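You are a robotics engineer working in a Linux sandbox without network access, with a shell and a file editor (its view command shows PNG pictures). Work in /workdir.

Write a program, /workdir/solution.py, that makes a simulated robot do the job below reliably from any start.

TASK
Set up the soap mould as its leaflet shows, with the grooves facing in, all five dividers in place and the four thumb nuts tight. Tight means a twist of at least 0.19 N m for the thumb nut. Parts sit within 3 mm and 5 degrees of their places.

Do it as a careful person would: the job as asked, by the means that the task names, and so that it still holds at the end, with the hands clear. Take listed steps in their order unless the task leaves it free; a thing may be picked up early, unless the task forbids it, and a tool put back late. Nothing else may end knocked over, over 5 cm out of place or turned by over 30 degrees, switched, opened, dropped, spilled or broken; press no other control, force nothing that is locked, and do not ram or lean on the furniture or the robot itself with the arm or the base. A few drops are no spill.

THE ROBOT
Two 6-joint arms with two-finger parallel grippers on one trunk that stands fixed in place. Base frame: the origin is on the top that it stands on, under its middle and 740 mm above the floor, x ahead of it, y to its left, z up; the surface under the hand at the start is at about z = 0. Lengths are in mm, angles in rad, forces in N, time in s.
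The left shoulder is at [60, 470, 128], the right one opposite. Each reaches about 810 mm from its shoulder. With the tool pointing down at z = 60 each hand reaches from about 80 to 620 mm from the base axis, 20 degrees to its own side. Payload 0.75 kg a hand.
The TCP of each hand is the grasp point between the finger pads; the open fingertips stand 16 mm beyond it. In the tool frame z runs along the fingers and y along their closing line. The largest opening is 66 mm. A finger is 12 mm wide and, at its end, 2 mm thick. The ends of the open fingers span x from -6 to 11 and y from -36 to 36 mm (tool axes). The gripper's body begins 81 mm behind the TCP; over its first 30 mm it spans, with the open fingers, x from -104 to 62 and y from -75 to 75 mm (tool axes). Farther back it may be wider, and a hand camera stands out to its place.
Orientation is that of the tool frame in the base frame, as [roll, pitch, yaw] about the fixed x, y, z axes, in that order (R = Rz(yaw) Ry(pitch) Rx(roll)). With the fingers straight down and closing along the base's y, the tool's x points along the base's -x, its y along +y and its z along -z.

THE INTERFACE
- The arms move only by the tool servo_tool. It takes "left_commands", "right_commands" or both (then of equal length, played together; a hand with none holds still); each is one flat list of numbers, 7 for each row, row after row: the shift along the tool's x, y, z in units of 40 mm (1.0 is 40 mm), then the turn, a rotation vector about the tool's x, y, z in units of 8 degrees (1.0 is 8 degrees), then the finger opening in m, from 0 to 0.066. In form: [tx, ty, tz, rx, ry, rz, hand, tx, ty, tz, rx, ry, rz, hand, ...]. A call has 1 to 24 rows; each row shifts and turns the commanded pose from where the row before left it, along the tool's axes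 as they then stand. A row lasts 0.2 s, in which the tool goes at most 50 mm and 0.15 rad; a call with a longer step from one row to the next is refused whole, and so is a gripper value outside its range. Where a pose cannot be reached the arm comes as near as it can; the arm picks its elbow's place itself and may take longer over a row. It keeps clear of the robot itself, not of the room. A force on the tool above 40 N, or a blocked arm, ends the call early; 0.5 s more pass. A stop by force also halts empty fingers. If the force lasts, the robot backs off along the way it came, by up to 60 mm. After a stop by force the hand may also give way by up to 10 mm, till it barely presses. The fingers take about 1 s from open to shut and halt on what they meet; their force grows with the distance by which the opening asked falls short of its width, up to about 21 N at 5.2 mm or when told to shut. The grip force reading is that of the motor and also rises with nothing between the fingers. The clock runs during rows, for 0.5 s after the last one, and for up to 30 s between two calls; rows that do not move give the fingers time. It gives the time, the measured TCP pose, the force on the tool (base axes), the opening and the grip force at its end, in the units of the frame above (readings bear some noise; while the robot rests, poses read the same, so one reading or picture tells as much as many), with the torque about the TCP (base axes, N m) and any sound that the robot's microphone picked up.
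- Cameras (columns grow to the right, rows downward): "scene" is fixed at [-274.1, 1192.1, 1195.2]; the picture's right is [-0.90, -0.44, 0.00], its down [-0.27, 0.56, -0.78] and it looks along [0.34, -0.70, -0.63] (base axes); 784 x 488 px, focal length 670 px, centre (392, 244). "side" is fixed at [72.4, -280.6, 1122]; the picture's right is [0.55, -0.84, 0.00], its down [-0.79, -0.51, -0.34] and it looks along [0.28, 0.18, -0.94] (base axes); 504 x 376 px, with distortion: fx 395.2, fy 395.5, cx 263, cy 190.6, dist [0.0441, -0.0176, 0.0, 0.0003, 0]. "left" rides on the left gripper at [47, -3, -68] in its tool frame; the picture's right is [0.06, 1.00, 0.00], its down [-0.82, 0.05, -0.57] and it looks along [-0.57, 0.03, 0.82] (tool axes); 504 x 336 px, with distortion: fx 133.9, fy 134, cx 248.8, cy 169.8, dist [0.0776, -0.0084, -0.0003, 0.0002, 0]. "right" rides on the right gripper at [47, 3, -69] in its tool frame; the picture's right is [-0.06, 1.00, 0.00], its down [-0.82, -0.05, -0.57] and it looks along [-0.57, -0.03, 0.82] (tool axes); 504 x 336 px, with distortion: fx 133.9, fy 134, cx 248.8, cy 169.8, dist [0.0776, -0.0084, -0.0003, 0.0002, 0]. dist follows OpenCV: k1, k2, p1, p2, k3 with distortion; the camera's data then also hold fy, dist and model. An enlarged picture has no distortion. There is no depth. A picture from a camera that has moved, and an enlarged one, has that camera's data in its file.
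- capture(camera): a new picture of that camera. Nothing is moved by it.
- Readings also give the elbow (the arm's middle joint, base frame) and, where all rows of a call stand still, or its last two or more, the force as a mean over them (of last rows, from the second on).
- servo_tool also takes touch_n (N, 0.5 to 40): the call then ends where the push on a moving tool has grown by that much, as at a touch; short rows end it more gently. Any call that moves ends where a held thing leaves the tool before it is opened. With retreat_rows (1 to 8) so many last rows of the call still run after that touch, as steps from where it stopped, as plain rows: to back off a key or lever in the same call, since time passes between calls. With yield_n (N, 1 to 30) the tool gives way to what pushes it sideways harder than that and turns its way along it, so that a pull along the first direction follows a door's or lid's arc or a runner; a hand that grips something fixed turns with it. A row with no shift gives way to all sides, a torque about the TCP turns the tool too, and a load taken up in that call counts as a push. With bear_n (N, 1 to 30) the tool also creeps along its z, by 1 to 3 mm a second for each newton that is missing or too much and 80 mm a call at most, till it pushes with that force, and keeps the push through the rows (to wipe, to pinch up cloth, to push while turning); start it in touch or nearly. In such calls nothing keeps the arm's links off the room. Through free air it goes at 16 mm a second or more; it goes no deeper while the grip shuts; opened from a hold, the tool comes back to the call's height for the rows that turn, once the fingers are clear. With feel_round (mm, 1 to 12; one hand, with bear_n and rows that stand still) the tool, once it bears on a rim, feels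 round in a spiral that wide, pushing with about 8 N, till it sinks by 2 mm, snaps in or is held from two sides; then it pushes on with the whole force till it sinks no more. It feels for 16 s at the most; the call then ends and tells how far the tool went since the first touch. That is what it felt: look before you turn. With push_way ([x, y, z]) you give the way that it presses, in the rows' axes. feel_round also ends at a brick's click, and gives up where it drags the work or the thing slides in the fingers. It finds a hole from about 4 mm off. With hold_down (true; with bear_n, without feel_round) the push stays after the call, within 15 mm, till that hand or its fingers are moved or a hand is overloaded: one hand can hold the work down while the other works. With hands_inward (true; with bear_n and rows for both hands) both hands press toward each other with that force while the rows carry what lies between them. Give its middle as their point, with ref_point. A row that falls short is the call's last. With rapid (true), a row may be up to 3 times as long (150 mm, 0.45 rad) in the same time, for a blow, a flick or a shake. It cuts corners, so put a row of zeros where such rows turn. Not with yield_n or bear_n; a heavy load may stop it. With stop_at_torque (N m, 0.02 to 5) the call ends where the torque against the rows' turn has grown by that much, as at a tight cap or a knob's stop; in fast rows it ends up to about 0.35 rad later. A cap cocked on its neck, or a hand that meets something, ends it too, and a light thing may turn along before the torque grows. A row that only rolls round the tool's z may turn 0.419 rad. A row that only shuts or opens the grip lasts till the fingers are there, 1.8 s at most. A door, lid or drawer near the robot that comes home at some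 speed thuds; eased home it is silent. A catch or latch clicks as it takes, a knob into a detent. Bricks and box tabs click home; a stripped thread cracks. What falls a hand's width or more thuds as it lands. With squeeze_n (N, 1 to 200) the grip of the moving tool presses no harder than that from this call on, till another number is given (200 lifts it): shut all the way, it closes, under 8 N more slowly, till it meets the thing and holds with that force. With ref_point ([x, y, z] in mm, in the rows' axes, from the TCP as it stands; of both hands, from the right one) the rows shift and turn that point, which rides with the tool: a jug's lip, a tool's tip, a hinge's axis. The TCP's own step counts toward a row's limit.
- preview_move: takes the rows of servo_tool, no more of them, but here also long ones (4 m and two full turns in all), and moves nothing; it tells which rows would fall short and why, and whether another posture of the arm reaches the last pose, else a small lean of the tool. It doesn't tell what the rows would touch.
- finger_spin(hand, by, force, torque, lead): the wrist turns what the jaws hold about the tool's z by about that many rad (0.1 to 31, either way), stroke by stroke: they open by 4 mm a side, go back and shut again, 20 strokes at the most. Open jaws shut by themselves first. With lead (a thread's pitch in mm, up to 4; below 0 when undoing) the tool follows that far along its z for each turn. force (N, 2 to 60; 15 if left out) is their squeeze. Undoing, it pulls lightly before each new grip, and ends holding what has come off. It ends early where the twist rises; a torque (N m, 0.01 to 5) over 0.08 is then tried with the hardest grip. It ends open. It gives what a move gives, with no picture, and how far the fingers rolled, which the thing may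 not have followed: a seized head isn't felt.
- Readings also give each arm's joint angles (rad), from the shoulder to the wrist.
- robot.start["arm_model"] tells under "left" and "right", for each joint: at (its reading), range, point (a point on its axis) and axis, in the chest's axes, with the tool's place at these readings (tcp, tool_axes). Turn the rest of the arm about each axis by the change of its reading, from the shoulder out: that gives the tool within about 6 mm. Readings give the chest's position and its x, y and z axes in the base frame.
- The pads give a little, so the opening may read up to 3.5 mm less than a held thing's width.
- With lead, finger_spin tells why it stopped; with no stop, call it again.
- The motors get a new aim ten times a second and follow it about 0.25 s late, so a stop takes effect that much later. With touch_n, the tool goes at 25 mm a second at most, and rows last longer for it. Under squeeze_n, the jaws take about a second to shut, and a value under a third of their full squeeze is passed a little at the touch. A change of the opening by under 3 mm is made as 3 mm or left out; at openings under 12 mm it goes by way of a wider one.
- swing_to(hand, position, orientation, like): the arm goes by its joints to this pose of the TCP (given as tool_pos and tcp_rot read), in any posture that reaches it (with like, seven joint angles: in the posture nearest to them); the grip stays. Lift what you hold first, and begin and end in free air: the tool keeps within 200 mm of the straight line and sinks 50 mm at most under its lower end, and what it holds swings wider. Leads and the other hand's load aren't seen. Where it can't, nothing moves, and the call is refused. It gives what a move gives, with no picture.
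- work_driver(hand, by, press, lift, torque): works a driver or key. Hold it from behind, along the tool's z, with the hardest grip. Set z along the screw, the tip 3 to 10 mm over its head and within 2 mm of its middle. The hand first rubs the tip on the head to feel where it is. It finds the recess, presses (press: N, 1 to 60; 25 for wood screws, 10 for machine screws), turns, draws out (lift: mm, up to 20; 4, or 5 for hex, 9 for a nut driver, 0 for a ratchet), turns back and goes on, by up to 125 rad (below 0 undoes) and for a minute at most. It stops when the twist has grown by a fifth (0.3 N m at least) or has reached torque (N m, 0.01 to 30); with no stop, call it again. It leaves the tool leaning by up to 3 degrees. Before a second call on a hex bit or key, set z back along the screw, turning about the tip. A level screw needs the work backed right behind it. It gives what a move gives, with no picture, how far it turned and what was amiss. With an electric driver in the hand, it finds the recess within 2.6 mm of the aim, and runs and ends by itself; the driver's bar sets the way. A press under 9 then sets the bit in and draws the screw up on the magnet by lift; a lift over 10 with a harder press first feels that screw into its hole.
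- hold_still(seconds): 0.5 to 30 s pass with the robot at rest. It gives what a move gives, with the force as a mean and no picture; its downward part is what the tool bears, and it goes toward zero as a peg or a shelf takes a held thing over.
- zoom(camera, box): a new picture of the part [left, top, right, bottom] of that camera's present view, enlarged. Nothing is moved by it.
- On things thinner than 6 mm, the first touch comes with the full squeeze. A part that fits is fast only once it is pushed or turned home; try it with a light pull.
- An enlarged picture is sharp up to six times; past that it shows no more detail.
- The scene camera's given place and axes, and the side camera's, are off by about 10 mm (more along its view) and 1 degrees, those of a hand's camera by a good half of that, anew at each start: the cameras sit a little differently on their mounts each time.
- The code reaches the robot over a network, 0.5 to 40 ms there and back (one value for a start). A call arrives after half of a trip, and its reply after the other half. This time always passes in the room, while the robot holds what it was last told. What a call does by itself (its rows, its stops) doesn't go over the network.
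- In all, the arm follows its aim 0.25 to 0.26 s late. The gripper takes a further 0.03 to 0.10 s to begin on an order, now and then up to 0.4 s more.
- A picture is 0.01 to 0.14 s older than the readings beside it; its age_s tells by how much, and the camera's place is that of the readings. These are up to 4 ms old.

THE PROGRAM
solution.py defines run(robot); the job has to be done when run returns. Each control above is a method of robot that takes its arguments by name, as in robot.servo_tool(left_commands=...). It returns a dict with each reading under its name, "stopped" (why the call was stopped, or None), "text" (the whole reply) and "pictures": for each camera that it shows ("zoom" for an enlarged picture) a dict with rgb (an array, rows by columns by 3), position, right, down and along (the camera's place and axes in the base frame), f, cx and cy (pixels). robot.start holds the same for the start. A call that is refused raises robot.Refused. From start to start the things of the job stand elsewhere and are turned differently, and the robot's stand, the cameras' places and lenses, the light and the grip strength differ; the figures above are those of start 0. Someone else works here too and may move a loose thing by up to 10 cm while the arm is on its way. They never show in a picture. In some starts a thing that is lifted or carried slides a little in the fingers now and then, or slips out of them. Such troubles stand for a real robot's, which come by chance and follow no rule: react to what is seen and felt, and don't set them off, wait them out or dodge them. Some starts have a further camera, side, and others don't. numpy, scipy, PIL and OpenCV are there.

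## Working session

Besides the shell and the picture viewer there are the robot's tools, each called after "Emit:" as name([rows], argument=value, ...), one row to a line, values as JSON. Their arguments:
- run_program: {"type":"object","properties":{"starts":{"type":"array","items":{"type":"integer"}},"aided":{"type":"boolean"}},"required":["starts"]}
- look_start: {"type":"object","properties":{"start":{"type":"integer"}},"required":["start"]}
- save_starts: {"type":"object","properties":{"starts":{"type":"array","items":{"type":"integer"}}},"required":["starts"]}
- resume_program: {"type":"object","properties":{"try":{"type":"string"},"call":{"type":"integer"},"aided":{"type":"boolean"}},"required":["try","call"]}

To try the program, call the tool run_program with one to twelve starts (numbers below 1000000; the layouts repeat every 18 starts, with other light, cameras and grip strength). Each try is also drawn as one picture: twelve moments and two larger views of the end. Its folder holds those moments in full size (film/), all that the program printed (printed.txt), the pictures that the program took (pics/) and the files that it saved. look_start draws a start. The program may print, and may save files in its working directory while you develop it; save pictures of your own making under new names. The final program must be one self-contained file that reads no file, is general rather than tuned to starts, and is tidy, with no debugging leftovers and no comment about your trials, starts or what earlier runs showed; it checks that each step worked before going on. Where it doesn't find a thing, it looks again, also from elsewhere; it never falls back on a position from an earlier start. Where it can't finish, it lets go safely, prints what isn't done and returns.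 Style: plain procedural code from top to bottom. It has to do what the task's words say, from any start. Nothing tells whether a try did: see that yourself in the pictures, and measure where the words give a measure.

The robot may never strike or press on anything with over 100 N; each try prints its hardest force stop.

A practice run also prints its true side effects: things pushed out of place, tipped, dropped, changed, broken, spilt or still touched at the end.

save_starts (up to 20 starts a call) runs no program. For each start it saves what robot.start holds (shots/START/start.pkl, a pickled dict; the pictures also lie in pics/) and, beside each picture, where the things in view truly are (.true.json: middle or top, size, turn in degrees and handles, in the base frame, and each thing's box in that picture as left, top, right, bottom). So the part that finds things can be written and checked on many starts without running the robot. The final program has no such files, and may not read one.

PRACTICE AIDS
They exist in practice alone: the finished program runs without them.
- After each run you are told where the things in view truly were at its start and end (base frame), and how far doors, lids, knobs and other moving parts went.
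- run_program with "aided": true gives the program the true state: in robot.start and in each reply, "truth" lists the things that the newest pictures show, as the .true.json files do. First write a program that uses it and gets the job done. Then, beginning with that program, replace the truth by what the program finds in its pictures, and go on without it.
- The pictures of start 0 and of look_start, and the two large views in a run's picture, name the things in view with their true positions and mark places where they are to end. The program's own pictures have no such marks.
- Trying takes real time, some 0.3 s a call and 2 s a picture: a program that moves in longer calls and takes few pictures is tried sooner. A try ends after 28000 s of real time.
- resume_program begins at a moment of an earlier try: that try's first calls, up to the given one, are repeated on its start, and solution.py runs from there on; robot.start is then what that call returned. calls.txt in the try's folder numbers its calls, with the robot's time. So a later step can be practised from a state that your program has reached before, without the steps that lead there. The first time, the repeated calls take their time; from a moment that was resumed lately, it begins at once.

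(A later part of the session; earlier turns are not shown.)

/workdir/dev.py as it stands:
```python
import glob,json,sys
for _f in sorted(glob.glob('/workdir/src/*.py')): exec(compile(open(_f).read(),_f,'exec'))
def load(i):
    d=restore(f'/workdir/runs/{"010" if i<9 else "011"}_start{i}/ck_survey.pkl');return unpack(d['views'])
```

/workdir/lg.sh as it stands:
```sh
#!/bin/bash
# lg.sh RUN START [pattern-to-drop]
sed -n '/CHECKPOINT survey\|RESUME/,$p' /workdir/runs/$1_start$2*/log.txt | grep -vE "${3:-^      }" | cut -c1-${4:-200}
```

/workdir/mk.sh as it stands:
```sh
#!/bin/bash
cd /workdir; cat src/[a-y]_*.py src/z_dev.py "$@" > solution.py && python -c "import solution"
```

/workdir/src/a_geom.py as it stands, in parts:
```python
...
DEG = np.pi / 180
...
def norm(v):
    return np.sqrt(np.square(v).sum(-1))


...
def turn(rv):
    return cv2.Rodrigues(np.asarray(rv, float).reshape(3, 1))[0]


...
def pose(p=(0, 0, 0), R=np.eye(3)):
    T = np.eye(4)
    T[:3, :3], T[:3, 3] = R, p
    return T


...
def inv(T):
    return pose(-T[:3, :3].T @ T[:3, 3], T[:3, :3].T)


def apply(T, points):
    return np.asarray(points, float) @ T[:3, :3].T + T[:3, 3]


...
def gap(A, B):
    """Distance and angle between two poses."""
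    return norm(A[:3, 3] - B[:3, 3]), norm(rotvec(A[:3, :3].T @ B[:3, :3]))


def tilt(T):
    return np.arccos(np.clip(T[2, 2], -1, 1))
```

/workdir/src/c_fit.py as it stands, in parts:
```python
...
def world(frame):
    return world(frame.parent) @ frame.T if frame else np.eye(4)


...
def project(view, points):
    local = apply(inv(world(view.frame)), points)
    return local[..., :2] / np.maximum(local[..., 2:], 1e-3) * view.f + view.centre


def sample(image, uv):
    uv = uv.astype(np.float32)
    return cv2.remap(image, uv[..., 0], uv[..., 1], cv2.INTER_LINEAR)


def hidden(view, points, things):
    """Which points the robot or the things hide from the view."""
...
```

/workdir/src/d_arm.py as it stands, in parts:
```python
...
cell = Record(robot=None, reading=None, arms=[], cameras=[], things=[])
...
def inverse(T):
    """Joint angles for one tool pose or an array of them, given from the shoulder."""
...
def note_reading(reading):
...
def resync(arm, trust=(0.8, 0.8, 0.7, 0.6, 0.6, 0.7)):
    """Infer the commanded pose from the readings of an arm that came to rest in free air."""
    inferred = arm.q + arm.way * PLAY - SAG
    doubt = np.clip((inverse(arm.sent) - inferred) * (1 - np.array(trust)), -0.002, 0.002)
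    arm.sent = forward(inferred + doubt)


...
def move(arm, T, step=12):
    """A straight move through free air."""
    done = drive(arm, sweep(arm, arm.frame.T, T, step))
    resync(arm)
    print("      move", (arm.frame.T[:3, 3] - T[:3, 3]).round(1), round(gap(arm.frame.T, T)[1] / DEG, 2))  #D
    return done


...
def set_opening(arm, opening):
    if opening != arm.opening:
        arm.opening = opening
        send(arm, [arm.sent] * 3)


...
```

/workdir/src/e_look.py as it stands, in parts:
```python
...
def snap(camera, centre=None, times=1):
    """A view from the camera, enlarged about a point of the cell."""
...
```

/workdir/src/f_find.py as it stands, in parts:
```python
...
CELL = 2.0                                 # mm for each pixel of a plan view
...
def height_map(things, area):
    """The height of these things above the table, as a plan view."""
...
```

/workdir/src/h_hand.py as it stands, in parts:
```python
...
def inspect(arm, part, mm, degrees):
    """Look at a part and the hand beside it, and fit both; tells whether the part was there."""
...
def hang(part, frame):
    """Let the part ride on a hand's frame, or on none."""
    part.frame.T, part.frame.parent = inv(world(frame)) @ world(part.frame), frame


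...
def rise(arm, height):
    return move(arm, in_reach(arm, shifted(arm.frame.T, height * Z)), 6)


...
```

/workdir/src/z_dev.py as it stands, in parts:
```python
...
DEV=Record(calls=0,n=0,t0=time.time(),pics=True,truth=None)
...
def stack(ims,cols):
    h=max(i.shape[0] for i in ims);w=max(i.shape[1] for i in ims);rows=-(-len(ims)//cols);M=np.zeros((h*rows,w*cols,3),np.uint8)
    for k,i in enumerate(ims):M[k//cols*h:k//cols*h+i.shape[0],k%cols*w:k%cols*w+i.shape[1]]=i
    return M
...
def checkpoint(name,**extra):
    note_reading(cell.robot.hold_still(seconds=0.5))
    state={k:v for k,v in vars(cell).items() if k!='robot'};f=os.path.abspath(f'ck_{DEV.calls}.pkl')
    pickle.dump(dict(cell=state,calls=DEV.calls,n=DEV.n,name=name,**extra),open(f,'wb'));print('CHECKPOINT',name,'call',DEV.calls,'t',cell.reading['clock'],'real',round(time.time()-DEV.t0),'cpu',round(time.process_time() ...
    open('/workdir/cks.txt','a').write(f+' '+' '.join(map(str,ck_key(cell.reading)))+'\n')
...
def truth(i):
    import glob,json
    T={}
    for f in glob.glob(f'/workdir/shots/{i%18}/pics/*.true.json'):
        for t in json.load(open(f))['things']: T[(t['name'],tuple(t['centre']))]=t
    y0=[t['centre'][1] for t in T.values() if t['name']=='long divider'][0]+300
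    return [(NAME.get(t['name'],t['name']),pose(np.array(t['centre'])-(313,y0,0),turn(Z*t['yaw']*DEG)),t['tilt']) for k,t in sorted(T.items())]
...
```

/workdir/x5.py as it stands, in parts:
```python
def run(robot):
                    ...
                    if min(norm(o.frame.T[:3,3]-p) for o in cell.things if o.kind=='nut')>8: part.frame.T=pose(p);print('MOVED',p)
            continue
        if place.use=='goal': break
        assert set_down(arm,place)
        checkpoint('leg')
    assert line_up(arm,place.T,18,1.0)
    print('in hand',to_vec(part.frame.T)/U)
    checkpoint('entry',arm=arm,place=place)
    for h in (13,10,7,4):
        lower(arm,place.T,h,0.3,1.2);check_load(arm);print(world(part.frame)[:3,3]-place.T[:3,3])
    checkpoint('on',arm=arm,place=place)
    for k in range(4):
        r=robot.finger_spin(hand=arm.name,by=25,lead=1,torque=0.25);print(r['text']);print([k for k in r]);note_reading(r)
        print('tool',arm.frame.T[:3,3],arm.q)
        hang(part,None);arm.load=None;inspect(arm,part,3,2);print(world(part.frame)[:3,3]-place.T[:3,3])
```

```bash
cd /workdir && ./lg.sh 019 4 '^NOTHING' 900 | grep -v "^{'name"
```

```text
RESUME ['/workdir/runs/014_start4/ck_757.pkl', '826.7', '396.1', '-88.6', '142.4', '272.2', '-430.1', '214.8'] [826.7, 395.9, -88.4, 142.4, 272.2, -430.1, 214.8]
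PLAN [212. 164.  18.] 3.4 l[x0 l24]>rest(-35,35,85 y90 t0) r[x-3 l0]>goal(75,-114,96 y0 t0)
      travel [ 1.4 -0.6  7.1] 0.64
[100 c764] inspect nut:0.45/168 base:0.41/144 lid:0.13/15 mat:0.71/255 left d[-0.4  0.1 -0.7 -0.1  0.  -0. ] part d[ 1.4 -0.9  2.5  0.3 -0.7  0. ]
      move [-1.   0.3 -2.2] 0.66
      move [1.7 0.2 2.2] 0.28
      move [-0.3 -1.   0.6] 0.33
   at grip [-0.8 -0.8 -0.3 -0.1 -0.2  0.2]
   closed 0.0 25.5
      move [-0.8 -0.2 -6.2] 0.66
MOVED [177. 245.  18.]
PLAN [177. 245.  18.] 0.0 l[x-3 l0]>goal(-75,114,96 y0 t0)
      travel [-1.3 -1.   1.6] 0.19
[101 c777] inspect nut:0.46/119 mat:0.61/188 left d[-0.5 -0.4  0.2  0.2 -0.1 -0. ] part d[ 0.3 -0.4  2.2  0.2  0.2 -0. ]
      move [1.9 0.4 2.6] 0.61
      move [0.6 0.2 1.1] 0.24
      move [-0.1 -0.5  0.7] 0.13
   at grip [ 0.1 -0.5 -0.7  0.1  0.   0.1]
   closed 24.0 33.3
      move [-2.3  1.1 -4.6] 0.41
      travel [-0.9 -1.5  1.5] 0.49
[102 c787] inspect nut:0.38/160 base:0.38/534 bar:0.19/60 mat:0.35/439 left d[ 0.3 -0.6  0.5 -0.1 -0.3 -0.1] part d[ 0.4 -0.1 -1.4  0.1  0.3  0. ]
      move [ 1.4 -0.9  2.1] 0.14
      move [1.  0.5 1.2] 0.21
[103 c793] inspect nut:0.35/163 base:0.37/570 mat:0.36/466 left d[ 0.2 -0.2  0.3 -0.  -0.2  0. ] part d[ 0.1  0.  -0.1 -0.  -0.  -0. ]
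   line up 0.92 0.86 [ 0.9  0.3 18.9]
in hand [  -1.31   -0.05   12.64   -0.14 -179.9     0.32]
CHECKPOINT entry call 794 t 873.7 real 51 cpu 4
   lower 13 [-1.1 -0.2 -1.3] [2.3, -1.8, 2.7]
[104 c799] inspect nut:0.34/162 base:0.38/595 bar:0.14/28 mat:0.36/499 left d[ 0.3 -0.2  0.3  0.1 -0.1 -0.1] part d[-0.   0.1  0.   0.3 -0.  -0. ]
[-1.37 -0.29 11.33]
   lower 10 [-0.4  0.2 -3.1] [-2.1, 2.5, -0.2]
[105 c804] inspect nut:0.33/163 base:0.42/609 bar:0.18/29 mat:0.36/503 left d[ 0.1 -0.1  0.1 -0.  -0.1 -0. ] part d[-0.2 -0.   0.2 -0.2  0.4  0. ]
[-0.62  0.15  6.96]
   lower 7 [-0.4 -0.4  0.1] [-0.8, 1.3, 1.3]
[106 c809] inspect nut:0.32/164 base:0.41/605 bar:0.19/29 mat:0.36/489 left d[ 0.1 -0.1  0.3  0.  -0.1  0. ] part d[ 0.  -0.  -0.1 -0.2  0.1 -0. ]
[-0.5  -0.62  6.77]
   lower 4 [-0.6 -0.1  1.8] [-2.7, 3.2, 5.0]
[107 c814] inspect nut:0.34/164 base:0.41/611 mat:0.35/493 left d[-0.1 -0.3 -0.1  0.  -0.  -0. ] part d[-0.1 -0.   0.   0.3  0.8 -0. ]
[-0.64 -0.38  5.94]
CHECKPOINT on call 815 t 889.6 real 103 cpu 8
clock: 961.5
left_tool_pos: [236.6, 13.1, 120.6]
left_tcp_rot: [3.105, 0.063, -0.354]
left_wrist_force: [1.7, -5.2, 1.7]
left_mean force: [2.28, -5.25, 1.62]
left_moment: [0.06, 0.1, -0.04]
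left_width: 24.2
left_finger_force: 33.0
left_joint angles: [1.173, 0.499, 0.0, 1.216, 0.07, 1.442, -2.332]
left_elbow: [136.1, 288.9, 362.9]
right_tool_pos: [272.2, -430.1, 214.8]
right_tcp_rot: [3.1, -0.015, -3.12]
right_wrist_force: [-0.1, 0.0, -1.7]
right_mean force: [-0.11, 0.0, -0.09]
right_moment: [0.0, 0.03, -0.01]
right_width: 17.8
right_finger_force: 0.1
right_joint angles: [0.147, -0.468, 0.0, 2.066, 0.044, 1.555, 0.124]
right_elbow: [-20.9, -481.9, 423.0]
chest position: [-0.1, -0.1, 127.9]
chest axes: [[1.0, 0.0, 0.0], [0.0, 1.0, 0.0], [0.0, 0.0, 1.0]]
fingers rolled: 7.069
strokes: 8
stopped: the arm has no room for the strokes
['stopped', 'text', 'clock', 'left_tool_pos', 'left_tcp_rot', 'left_wrist_force', 'left_mean force', 'left_moment', 'left_width', 'left_finger_force', 'left_joint angles', 'left_elbow', 'right_tool_pos', 'right_tcp_rot', 'right_wrist_force', 'right_mean force', 'right_moment', 'right_width', 'right_finger_force', 'right_joint angles', 'right_elbow', 'chest position', 'chest axes', 'fingers rolled', 'strokes', 'truth', 'pictures']
tool [-74.85 113.93 117.01] [-1.17  0.5   1.22 -0.07  1.44  2.33]
[108 c820] inspect nut:0.32/143 base:0.42/214 bar:0.07/6 mat:0.35/174 left d[ 1.2  0.2 -1.2  0.  -0.  -0.1] part d[-0.8  0.2 -2.8 -0.  -1.6  0. ]
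[0.14 0.01 5.76]
clock: 1026.5
left_tool_pos: [235.6, 13.5, 120.9]
left_tcp_rot: [3.075, 0.029, -1.065]
left_wrist_force: [-0.8, 0.7, -0.6]
left_mean force: [-0.46, 1.05, -0.33]
left_moment: [-0.11, 0.02, 0.09]
left_width: 58.8
left_finger_force: 0.1
left_joint angles: [1.175, 0.501, 0.0, 1.213, 0.07, 1.449, -3.04]
left_elbow: [136.1, 288.9, 362.9]
right_tool_pos: [272.2, -430.1, 214.8]
right_tcp_rot: [3.1, -0.015, -3.12]
right_wrist_force: [-0.4, 1.3, 0.4]
right_mean force: [-0.23, -0.18, 0.01]
right_moment: [0.03, -0.01, 0.03]
right_width: 17.8
right_finger_force: 0.0
right_joint angles: [0.147, -0.468, 0.0, 2.066, 0.044, 1.555, 0.124]
right_elbow: [-20.9, -481.9, 423.0]
chest position: [-0.1, -0.1, 127.9]
chest axes: [[1.0, 0.0, 0.0], [0.0, 1.0, 0.0], [0.0, 0.0, 1.0]]
fingers rolled: 3.264
strokes: 6
['stopped', 'text', 'clock', 'left_tool_pos', 'left_tcp_rot', 'left_wrist_force', 'left_mean force', 'left_moment', 'left_width', 'left_finger_force', 'left_joint angles', 'left_elbow', 'right_tool_pos', 'right_tcp_rot', 'right_wrist_force', 'right_mean force', 'right_moment', 'right_width', 'right_finger_force', 'right_joint angles', 'right_elbow', 'chest position', 'chest axes', 'fingers rolled', 'strokes', 'truth', 'pictures']
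tool [-75.68 114.   117.72] [-1.17  0.5   1.21 -0.07  1.45  3.04]
[109 c825] inspect nut:0.39/192 base:0.42/224 bar:0.08/15 mat:0.24/235 left d[ 0.7 -0.5 -0.7 -0.2 -0.1 -0. ] part d[ 0.2  0.1 -0.4  0.5 -0.4  0. ]
[-0.08  0.03  5.35]
clock: 1062.0
left_tool_pos: [234.0, 14.2, 122.6]
left_tcp_rot: [3.121, 0.068, -0.293]
left_wrist_force: [3.9, -10.7, 5.9]
left_moment: [0.05, 0.05, 0.13]
left_width: 25.0
left_finger_force: 12.9
left_joint angles: [1.18, 0.501, 0.0, 1.208, 0.066, 1.461, -2.264]
left_elbow: [135.0, 289.1, 363.2]
right_tool_pos: [272.2, -430.1, 214.8]
right_tcp_rot: [3.1, -0.015, -3.12]
right_wrist_force: [-0.3, -0.3, -0.1]
right_moment: [0.0, 0.02, -0.03]
right_width: 17.8
right_finger_force: 0.1
right_joint angles: [0.147, -0.468, 0.0, 2.066, 0.044, 1.555, 0.124]
right_elbow: [-20.9, -481.9, 423.0]
chest position: [-0.1, -0.1, 127.9]
chest axes: [[1.0, 0.0, 0.0], [0.0, 1.0, 0.0], [0.0, 0.0, 1.0]]
fingers rolled: 1.134
strokes: 3
stopped: the arm has no room for the strokes
['stopped', 'text', 'clock', 'left_tool_pos', 'left_tcp_rot', 'left_wrist_force', 'left_moment', 'left_width', 'left_finger_force', 'left_joint angles', 'left_elbow', 'right_tool_pos', 'right_tcp_rot', 'right_wrist_force', 'right_moment', 'right_width', 'right_finger_force', 'right_joint angles', 'right_elbow', 'chest position', 'chest axes', 'fingers rolled', 'strokes', 'truth', 'pictures']
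tool [-77.08 114.83 119.49] [-1.18  0.5   1.21 -0.07  1.46  2.26]
[110 c830] inspect nut:0.32/154 base:0.35/281 bar:0.12/9 mat:0.31/185 left d[ 1.3  0.4 -1.1  0.   0.  -0.2] part d[-0.1 -0.1 -0.3 -0.6 -0.8  0. ]
[0.03 0.14 5.09]
clock: 1096.2
left_tool_pos: [233.6, 16.4, 125.2]
left_tcp_rot: [3.096, 0.056, -0.909]
left_wrist_force: [0.5, -3.1, 0.2]
left_moment: [0.02, 0.07, 0.1]
left_width: 25.0
left_finger_force: 12.7
left_joint angles: [1.182, 0.501, 0.0, 1.197, 0.059, 1.485, -2.876]
left_elbow: [135.0, 287.9, 363.1]
right_tool_pos: [272.2, -430.1, 214.8]
right_tcp_rot: [3.1, -0.015, -3.12]
right_wrist_force: [-0.3, -0.1, -0.1]
right_moment: [0.03, -0.01, 0.01]
right_width: 17.8
right_finger_force: 0.1
right_joint angles: [0.147, -0.468, 0.0, 2.066, 0.044, 1.555, 0.124]
right_elbow: [-20.9, -481.9, 423.0]
chest position: [-0.1, -0.1, 127.9]
chest axes: [[1.0, 0.0, 0.0], [0.0, 1.0, 0.0], [0.0, 0.0, 1.0]]
fingers rolled: 0.052
strokes: 3
stopped: the arm has no room for the strokes
['stopped', 'text', 'clock', 'left_tool_pos', 'left_tcp_rot', 'left_wrist_force', 'left_moment', 'left_width', 'left_finger_force', 'left_joint angles', 'left_elbow', 'right_tool_pos', 'right_tcp_rot', 'right_wrist_force', 'right_moment', 'right_width', 'right_finger_force', 'right_joint angles', 'right_elbow', 'chest position', 'chest axes', 'fingers rolled', 'strokes', 'truth', 'pictures']
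tool [-77.37 116.59 122.42] [-1.18  0.5   1.2  -0.06  1.49  2.87]
[111 c835] inspect nut:0.32/169 base:0.49/194 bar:0.13/8 long wall:0.19/71 mat:0.29/144 left d[ 0.7 -0.2 -1.  -0.1 -0.   0. ] part d[ 0.1 -0.1  0.  -0.3  0.5 -0. ]
[-0.05  0.27  5.13]
```

```bash
cd /workdir && python - <<'E'
s=open('x5.py').read()
s=s[:s.index("    checkpoint('on',arm=arm,place=place)")]
s=s.replace("for h in (13,10,7,4):","for h in (10,4):")
s+='''    def roll(by,step=0.4,sink=0,**o):
        n=int(abs(by)/step)+1
        rows=[0,0,0,0,0,by/n/(8*DEG),arm.opening/1000]*n+[0,0,0,0,0,0,arm.opening/1000]*2
        r=robot.servo_tool(**{arm.name+'_commands':[float(v) for v in rows]},**o);note_reading(r)
        arm.sent=arm.sent@pose(R=turn(by*Z))
        print('roll',round(by,2),'q6',arm.q[5].round(3),'cmd',inverse(arm.sent)[5].round(3),'stop',r['stopped'],'F',r[arm.name+'_wrist_force'],'M',r[arm.name+'_moment'],'w',arm.width,r[arm.name+'_finger_force'],'tool',arm.frame.T[:3,3],round(tilt(arm.frame.T)/DEG,1),[(k,r[k]) for k in r if 'sound' in k or 'hear' in k])
        if r['stopped']: print(r['text'].split('chest axes')[1]);resync(arm)
        return r
    def tr():
        snap(arm.camera)
        print('TRUTH',[(t['centre'],t['yaw'],t['tilt']) for t in DEV.truth if t['name']=='thumb nut' and t['centre'][2]>80])
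    hang(part,None);arm.load=None
    tight=0
    for k in range(12):
        set_opening(arm,38)
        roll(-2.7-arm.q[5])
        inspect(arm,part,2,1);h=world(part.frame)[2,3];print('nut',world(part.frame)[:3,3]-place.T[:3,3],'in hand',apply(inv(arm.frame.T),world(part.frame)[:3,3]));tr()
        R=arm.frame.T[:3,:3];R=turn(np.cross(R[:,2],-Z))@R
        goal=pose((*place.T[:2,3],h),R)@pose((-1,0,-15.5))
        if gap(goal,arm.frame.T)[0]>1.5: move(arm,goal,3)
        set_opening(arm,0)
        r=roll(5.4,0.3,stop_at_torque=0.25)
        if r['stopped']:
            tight+=1
            for j in range(8): roll(0.04)
            if tight==2: break
    set_opening(arm,38);tr();rise(arm,50);inspect(arm,part,2,1);print('nut',world(part.frame)[:3,3]-place.T[:3,3])
'''
open('x5.py','w').write(s)
E
./mk.sh x5.py
```

```text
(no output)
```

Emit:
resume_program(try="runs/014_start4", call=757, aided=true)

```text
start 4: the program ran to its end; ended at 1020 s after 160 calls; force stops 0; side effects: none; picture: runs/020_start4/film.png
truly, at the start (base frame, mm): long mould wall middle [460.0, -105.0, 30.0], turned -90.0 degrees; short mould wall middle [240.0, -271.0, 35.0], turned 0.0 degrees; long divider middle [460.0, -405.0, 26.0], turned -90.0 degrees; clamp bar middle [425.0, 190.0, 16.0], turned -90.0 degrees; long mould wall middle [518.0, -105.0, 30.0], turned 90.0 degrees; short mould wall middle [220.0, -318.0, 35.0], turned -1.0 degrees; long divider middle [518.0, -405.0, 26.0], turned -90.0 degrees; clamp bar middle [475.0, 190.0, 16.0], turned -90.0 degrees; short divider middle [310.0, -395.0, 26.0], turned 0.0 degrees; short divider middle [310.0, -447.0, 26.0], turned 0.0 degrees; short divider middle [310.0, -499.0, 26.0], turned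 0.0 degrees; mould lid middle [227.0, 219.0, 32.0], turned 155.0 degrees; thumb nut middle [439.0, 345.0, 10.0], turned 26.0 degrees; thumb nut middle [544.0, 272.0, 18.0], turned 11.0 degrees; thumb nut middle [583.0, 179.0, 8.0], turned 46.0 degrees; thumb nut middle [525.0, 59.0, 18.0], turned 125.0 degrees
truly, at the end (base frame, mm): long mould wall middle [387.0, -103.0, 47.0], turned 88.0 degrees; short mould wall middle [314.0, 15.0, 52.0], turned 178.0 degrees; clamp bar middle [237.0, -98.0, 83.0], turned -92.0 degrees; long mould wall middle [236.0, -99.0, 47.0], turned -92.0 degrees; short mould wall middle [307.0, -215.0, 52.0], turned -2.0 degrees; long divider middle [334.0, -102.0, 43.0], turned 88.0 degrees; clamp bar middle [387.0, -103.0, 83.0], turned -92.0 degrees; mould lid middle [313.0, -100.0, 83.0], turned -92.0 degrees; thumb nut middle [439.0, 345.0, 10.0], turned 25.0 degrees; thumb nut middle [544.0, 272.0, 18.0], turned 11.0 degrees; thumb nut middle [583.0, 179.0, 8.0], turned 46.0 degrees; thumb nut middle [240.0, 16.0, 97.0], turned 94.0 degrees; mould base middle [312.0, -100.0, 56.0], turned -92.0 degrees; mould board middle [385.0, -105.0, 10.0], turned -90.0 degrees
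```

```bash
cd /workdir && ./lg.sh 020 4 '^NOTHING' 260 | grep -v "^{'name" | sed -n '/CHECKPOINT entry/,$p'
```

```text
CHECKPOINT entry call 794 t 874.0 real 48 cpu 5
   lower 10 [-0.1  0.5 -1.3] [-1.5, 3.4, 1.7]
[104 c800] inspect nut:0.32/162 base:0.39/601 bar:0.11/28 mat:0.36/510 left d[ 0.4 -0.1  0.2  0.1 -0.2 -0.1] part d[-0.1  0.   0.1  0.3  0.4  0. ]
[-0.61  0.47  8.52]
   lower 4 [-0.6 -0.4  2.3] [1.1, -4.1, 8.7]
[105 c805] inspect nut:0.34/165 base:0.39/613 bar:0.13/29 mat:0.36/507 left d[ 0.1 -0.   0.4 -0.  -0.1  0. ] part d[ 0.2 -0.  -0.2  0.4  0.3 -0. ]
[-0.51 -0.42  5.81]
roll -1.49 q6 -2.698 cmd -2.704 stop None F [-2.9, 6.4, -0.3] M [-0.14, -0.01, -0.08] w 38.2 0.0 tool [-74.82 116.13 112.21] 179.1 []
[106 c811] inspect nut:0.40/205 base:0.41/342 mat:0.34/295 left d[-0.3  0.1  0.6 -0.1 -0.1  0. ] part d[ 0.3  0.1  1.  -0.5  0.1 -0. ]
nut [-0.22 -0.3   6.79] in hand [2.67 0.15 8.82]
TRUTH [([238.0, 9.0, 103.0], 129.0, 0)]
      move [-0.2  0.7 -3. ] 0.39
roll 5.4 q6 2.704 cmd 2.711 stop None F [-3.9, 4.9, 0.9] M [-0.09, -0.09, 0.14] w 24.2 32.8 tool [-76.29 115.12 114.89] 179.6 []
roll -5.41 q6 -2.695 cmd -2.698 stop None F [1.4, -3.8, 1.9] M [0.05, 0.1, -0.08] w 38.2 0.0 tool [-73.45 114.01 115.02] 179.8 []
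[107 c821] inspect nut:0.36/196 base:0.41/333 mat:0.35/292 left d[ 0.  -0.2  0.4 -0.1 -0.1 -0. ] part d[ 0.  -0.  -0.9 -0.3  0.  -0. ]
nut [-0.2  -0.34  5.94] in hand [ 0.45  1.9  12.66]
TRUTH [([238.0, 9.0, 102.0], 180.0, 0)]
      move [ 1.4  0.6 -0.1] 0.44
roll 5.4 q6 2.686 cmd 2.693 stop None F [3.2, -5.7, 0.0] M [0.06, 0.01, 0.12] w 24.6 33.2 tool [-74.87 115.95 117.42] 179.7 []
roll -5.39 q6 -2.693 cmd -2.697 stop None F [5.3, -10.1, -1.1] M [0.05, -0.04, -0.09] w 37.6 0.0 tool [-75.2  115.24 118.71] 179.7 []
[108 c831] inspect nut:0.33/201 base:0.35/333 mat:0.32/293 left d[-0.3  0.9  1.   0.2 -0.1  0.1] part d[ 0.5  0.8 -0.3 -0.5  0.2 -0. ]
nut [0.3  0.49 5.68] in hand [ 1.   -1.31 16.01]
TRUTH [([239.0, 10.0, 101.0], -127.0, 0)]
roll 5.4 q6 2.696 cmd 2.703 stop None F [3.4, -5.4, 0.1] M [-0.11, 0.14, 0.09] w 24.8 33.2 tool [-74.04 116.18 118.03] 179.5 []
roll -5.39 q6 -2.69 cmd -2.691 stop None F [2.5, -7.7, -0.5] M [0.05, -0.05, -0.08] w 37.8 0.1 tool [-74.75 115.86 120.3 ] 179.6 []
[109 c840] inspect nut:0.34/199 base:0.35/336 mat:0.28/292 left d[ 0.2  1.1  1.2  0.3 -0.2  0.1] part d[-0.1 -0.  -0.7  0.1 -0.2 -0. ]
nut [0.21 0.46 4.98] in hand [ 1.29 -0.92 18.15]
TRUTH [([240.0, 11.0, 100.0], -74.0, 0)]
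      move [-1.3 -0.   1.5] 0.17
roll 5.4 q6 2.71 cmd 2.721 stop None F [-0.2, -0.4, 2.5] M [0.31, -0.16, 0.12] w 24.2 33.1 tool [-72.67 115.1  118.45] 179.5 []
roll -5.41 q6 -2.693 cmd -2.694 stop None F [-3.1, 8.1, -1.1] M [-0.14, -0.02, -0.08] w 38.2 0.1 tool [-73.1  114.22 118.18] 179.3 []
[110 c850] inspect nut:0.34/191 base:0.35/344 mat:0.30/293 left d[ 0.1  1.1  1.2  0.3 -0.1  0.1] part d[ 0.   0.  -0.9 -0.3 -0.2 -0. ]
nut [0.23 0.47 4.08] in hand [-0.24  0.46 16.96]
TRUTH [([240.0, 11.0, 99.0], -25.0, 0)]
      move [ 2.1 -0.5  0.6] 0.59
roll 5.4 q6 2.691 cmd 2.693 stop None F [0.0, 0.3, 0.3] M [-0.03, -0.26, 0.11] w 24.2 32.9 tool [-72.37 114.58 116.6 ] 179.5 []
roll -5.39 q6 -2.695 cmd -2.701 stop None F [1.6, -2.7, -2.5] M [-0.1, -0.13, -0.11] w 38.2 0.1 tool [-73.54 115.29 117.55] 179.6 []
[111 c860] inspect nut:0.36/193 base:0.36/348 mat:0.28/294 left d[ 0.1  1.1  0.9  0.2 -0.1  0.1] part d[-0.  -0.1 -0.8  0.  -0.1  0. ]
nut [0.19 0.4  3.31] in hand [ 0.82  0.13 17.37]
TRUTH [([240.0, 11.0, 99.0], 29.0, 0)]
      move [ 0.1 -0.2  1.4] 0.2
roll 5.4 q6 2.685 cmd 2.698 stop None F [-1.2, 2.6, 3.2] M [-0.03, -0.02, 0.12] w 24.8 33.1 tool [-73.29 115.17 115.65] 180.0 []
roll -5.4 q6 -2.696 cmd -2.697 stop None F [-0.6, 0.1, 1.3] M [0.09, 0.08, -0.06] w 37.8 0.1 tool [-74.88 115.15 112.45] 179.5 []
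[112 c870] inspect nut:0.34/198 base:0.36/348 mat:0.28/295 left d[-0.2  0.8  0.7  0.2 -0.1  0.1] part d[-0.   0.  -1.  -0.2 -0.1 -0. ]
nut [0.17 0.43 2.29] in hand [ 0.99 -0.98 13.41]
TRUTH [([240.0, 11.0, 98.0], 81.0, 0)]
      move [-0.6 -0.1 -2.1] 0.27
roll 5.4 q6 2.691 cmd 2.699 stop None F [4.4, -8.1, 0.6] M [0.16, -0.02, 0.15] w 24.6 32.8 tool [-74.03 115.01 112.3 ] 179.8 []
roll -5.39 q6 -2.692 cmd -2.694 stop None F [0.6, -0.7, -3.6] M [-0.1, -0.15, -0.12] w 37.6 0.0 tool [-75.8  115.84 113.12] 179.7 []
[113 c880] inspect nut:0.34/198 base:0.39/353 mat:0.29/294 left d[-0.1  0.2  0.5 -0.2 -0.   0.1] part d[ 0.   0.1 -0.7 -0.   0.1  0. ]
nut [0.2  0.46 1.6 ] in hand [ 1.43 -1.43 15.05]
TRUTH [([239.0, 11.0, 97.0], 132.0, 0)]
      move [-0.4 -0.2  0.9] 0.43
roll 5.4 q6 -2.12 cmd 2.7 stop stopped in row 3 (left hand): the torque grew by the amount asked; the commanded pose is now the measured one F [0.2, -1.1, -0.1] M [-0.08, 0.05, -0.29] w 24.4 32.6 tool [-76.22 114.03 114.1 ] 179.4 []
: [[1.0, 0.0, 0.0], [0.0, 1.0, 0.0], [0.0, 0.0, 1.0]]
stopped in row 3 (left hand): the torque grew by the amount asked; the commanded pose is now the measured one
roll 0.04 q6 -2.112 cmd -2.083 stop None F [0.7, -4.2, 0.9] M [0.17, 0.04, 0.32] w 24.2 32.7 tool [-76.11 114.11 114.14] 179.4 []
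roll 0.04 q6 -2.073 cmd -2.043 stop None F [1.1, -4.4, 0.7] M [0.09, -0.02, 0.36] w 24.0 32.9 tool [-76.11 114.22 114.14] 179.5 []
roll 0.04 q6 -2.035 cmd -2.003 stop None F [-2.4, 3.8, 1.2] M [-0.28, -0.19, 0.36] w 24.2 33.6 tool [-76.3  114.12 114.13] 179.5 []
roll 0.04 q6 -1.991 cmd -1.963 stop None F [-5.6, 9.8, -0.9] M [-0.21, -0.1, 0.38] w 24.2 33.4 tool [-76.51 114.03 114.12] 179.5 []
roll 0.04 q6 -1.952 cmd -1.923 stop None F [-3.3, 3.6, 0.0] M [-0.02, -0.08, 0.34] w 24.4 32.6 tool [-76.71 113.63 114.11] 179.5 []
roll 0.04 q6 -1.901 cmd -1.883 stop None F [-1.4, 0.6, 0.7] M [-0.08, -0.09, 0.14] w 24.0 32.7 tool [-77.21 113.54 114.07] 179.4 []
roll 0.04 q6 -1.865 cmd -1.843 stop None F [1.8, -6.5, 2.1] M [0.02, 0.13, 0.15] w 23.6 32.4 tool [-78.01 113.33 114.17] 179.4 []
roll 0.04 q6 -1.829 cmd -1.803 stop None F [1.4, -6.6, 1.6] M [0.09, 0.12, 0.15] w 23.6 33.1 tool [-78.51 113.23 114.16] 179.4 []
roll -0.88 q6 -2.699 cmd -2.686 stop None F [-2.6, 4.9, -1.3] M [-0.14, 0.03, -0.06] w 38.4 0.2 tool [-75.57 114.9  114.5 ] 179.7 []
[114 c898] inspect nut:0.36/197 base:0.38/356 mat:0.30/296 left d[ 1.   0.1  0.7 -0.1 -0.  -0. ] part d[ 0.  -0.5 -1.   0.2  0.   0. ]
nut [ 0.23 -0.11  0.65] in hand [-0.15 -1.03 17.18]
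TRUTH [([239.0, 11.0, 97.0], 97.0, 0)]
      move [ 1.3 -0.1  1.4] 0.64
roll 5.4 q6 -2.526 cmd 2.699 stop stopped in row 3 (left hand): the torque grew by the amount asked; the commanded pose is now the measured one F [-0.2, 3.0, -4.9] M [-0.08, 0.08, -0.43] w 23.6 32.7 tool [-76.36 110.89 113.96] 178.9 []
: [[1.0, 0.0, 0.0], [0.0, 1.0, 0.0], [0.0, 0.0, 1.0]]
stopped in row 3 (left hand): the torque grew by the amount asked; the commanded pose is now the measured one
roll 0.04 q6 -2.503 cmd -2.479 stop None F [-0.1, -2.2, -3.2] M [-0.06, -0.15, 0.03] w 23.2 32.7 tool [-76.46 110.67 114.06] 178.8 []
roll 0.04 q6 -2.463 cmd -2.439 stop None F [-2.9, 0.6, -4.8] M [-0.24, -0.21, 0.06] w 22.8 32.6 tool [-76.85 110.44 113.98] 178.7 []
roll 0.04 q6 -2.423 cmd -2.399 stop None F [0.8, -7.9, -2.2] M [-0.05, -0.15, 0.07] w 22.4 33.5 tool [-77.14 110.41 114.07] 178.8 []
roll 0.04 q6 -2.388 cmd -2.359 stop None F [2.2, -10.1, -0.7] M [0.04, 0.01, 0.09] w 22.0 32.6 tool [-77.53 110.04 114.3 ] 178.8 []
roll 0.04 q6 -2.353 cmd -2.319 stop None F [4.3, -15.4, 4.2] M [0.16, 0.08, 0.16] w 21.8 33.0 tool [-77.82 109.85 114.34] 178.8 []
roll 0.04 q6 -2.311 cmd -2.279 stop None F [-4.2, 3.1, -6.2] M [-0.36, -0.12, 0.23] w 21.8 33.0 tool [-78.09 110.51 114.33] 178.9 []
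roll 0.04 q6 -2.264 cmd -2.239 stop stopped in row 3 (left hand): the held thing left the tool; the commanded pose is now the measured one F [-1.6, 3.7, -0.8] M [-0.17, -0.07, -0.04] w 0.0 26.2 tool [-81.76 107.1  114.67] 178.4 []
: [[1.0, 0.0, 0.0], [0.0, 1.0, 0.0], [0.0, 0.0, 1.0]]
stopped in row 3 (left hand): the held thing left the tool; the commanded pose is now the measured one
roll 0.04 q6 -2.23 cmd -2.217 stop None F [-0.9, 3.8, -1.1] M [-0.11, -0.04, 0.09] w 0.0 26.1 tool [-81.94 107.31 114.79] 178.5 []
TRUTH [([240.0, 16.0, 97.0], 94.0, 0)]
      move [-0.4 -1.  -7.8] 1.09
[115 c917] inspect nut:0.35/170 base:0.19/335 bar:0.18/374 short wall:0.14/382 mat:0.37/260 left d[ 2.  -1.9 -0.4  0.1  0.1 -0.5] part d[1.  3.7 0.6 0.2 0.1 0. ]
nut [1.24 3.58 1.21]
```

View /workdir/runs/020_start4/film.png

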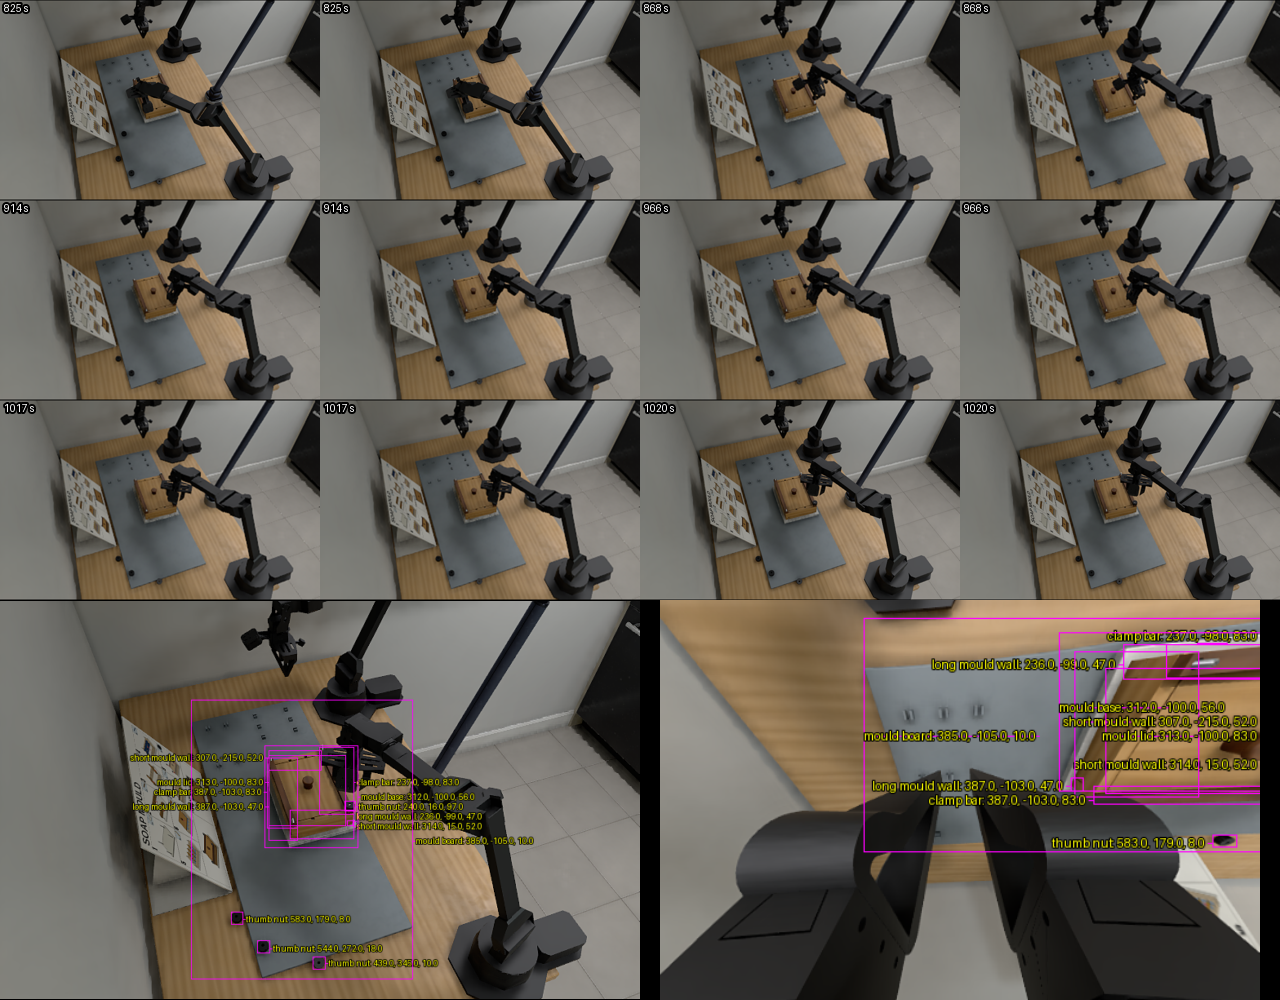

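```bash
cd /workdir && ls runs/020_start4 runs/020_start4/film; cat runs/020_start4/printed.txt | tail; cat shots/4/pics/000_scene.true.json | head -c 1500; grep -h closed runs/014_start*/log.txt | awk '{print $3}' | tr '\n' ' '
```

```text
runs/020_start4:
calls.txt
ck_794.pkl
film
film.png
log.txt
o
pics
printed.txt
solution.py

runs/020_start4/film:
00_825s.png
01_825s.png
02_868s.png
03_868s.png
04_914s.png
05_914s.png
06_966s.png
07_966s.png
08_1017s.png
09_1017s.png
10_1020s.png
11_1020s.png
{"time_s": 0.0, "things": [{"name": "long mould wall", "centre": [460.0, -105.0, 30.0], "size": [244.0, 16.0, 40.0], "yaw": -90.0, "tilt": 0, "foot_top_z": [10.0, 50.0], "box": [297, 216, 333, 305]}, {"name": "short mould wall", "centre": [240.0, -271.0, 35.0], "size": [166.0, 16.0, 50.0], "yaw": 0.0, "tilt": 0, "foot_top_z": [10.0, 60.0], "box": [350, 174, 378, 198]}, {"name": "long divider", "centre": [460.0, -405.0, 26.0], "size": [222.0, 4.0, 32.0], "yaw": -90.0, "tilt": 0, "foot_top_z": [10.0, 42.0], "box": [272, 137, 295, 204]}, {"name": "clamp bar", "centre": [425.0, 190.0, 16.0], "size": [244.0, 16.0, 12.0], "yaw": -90.0, "tilt": 0, "foot_top_z": [10.0, 22.0], "box": [349, 315, 395, 426]}, {"name": "long mould wall", "centre": [518.0, -105.0, 30.0], "size": [244.0, 16.0, 40.0], "yaw": 90.0, "tilt": 0, "foot_top_z": [10.0, 50.0], "box": [273, 222, 306, 313]}, {"name": "short mould wall", "centre": [220.0, -318.0, 35.0], "size": [166.0, 16.0, 50.0], "yaw": -1.0, "tilt": 0, "foot_top_z": [10.0, 60.0], "box": [352, 151, 418, 178]}, {"name": "long divider", "centre": [518.0, -405.0, 26.0], "size": [222.0, 4.0, 32.0], "yaw": -90.0, "tilt": 0, "foot_top_z": [10.0, 42.0], "box": [250, 142, 272, 210]}, {"name": "clamp bar", "centre": [475.0, 190.0, 16.0], "size": [244.0, 16.0,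 12.0], "yaw": -90.0, "tilt": 0, "foot_top_z": [10.0, 22.0], "box": [325, 322, 369, 435]}, {"name": "short divider", "centre": [310.0, -395.0, 26.0], "size": [144.0, 4.0, 32.0], "yaw": 0.0, "tilt": 0, "fo28.7 29.2 29.3 29.2 28.3 29.5 28.4 29.3 29.1 28.7 32.9 32.8 32.9 32.7 32.9 32.8 33.0 32.3 33.1 32.8 32.9 33.4 
```

```bash
cd /workdir
cat > v/n1.py <<'E'
exec(open('/workdir/dev.py').read())
ims=[]
for i in map(int,sys.argv[1:]):
    V=load(i);V=V[:3]+V[6:]
    area=np.array([-200,360,-200,620])
    ground=height_map([t for t in cell.things if t.kind in('mat','base')],area)
    x, y = np.meshgrid(np.arange(area[0], area[1], CELL), np.arange(area[2], area[3], CELL))
    grid=np.stack([x,y,ground+11],-1);tot=np.zeros((*x.shape,4),np.float32)
    for view in V:
        uv=project(view,grid);inside=((uv>2)&(uv<view.size-3)).all(-1);clear=inside[::4,::4].copy()
        if clear.any():
            clear[clear]=~hidden(view,grid[::4,::4][clear],cell.things)
            w=inside*cv2.resize(cv2.erode(clear.astype(np.float32),None),x.shape[::-1]);w/=1+(norm(grid-world(view.frame)[:3,3])/view.f/CELL)**2
            rgb=sample(view.rgb,uv);tot+=np.dstack([rgb*w[...,None],w])
    im=(tot[...,:3]/(tot[...,3:]+1e-3))[...,::-1].clip(0,255).astype(np.uint8).copy()
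    for k,T,t in truth(i):
        if k=='nut': cv2.circle(im,tuple(((T[:2,3]-area[::2])/CELL).astype(int).tolist()),12,(0,0,255),1)
    ims.append(im)
cv2.imwrite('v/o.png',stack(ims,len(ims)//2))
E
python v/n1.py 0 1 2 3 5 6 9 10 13 14
```

```text
(no output)
```

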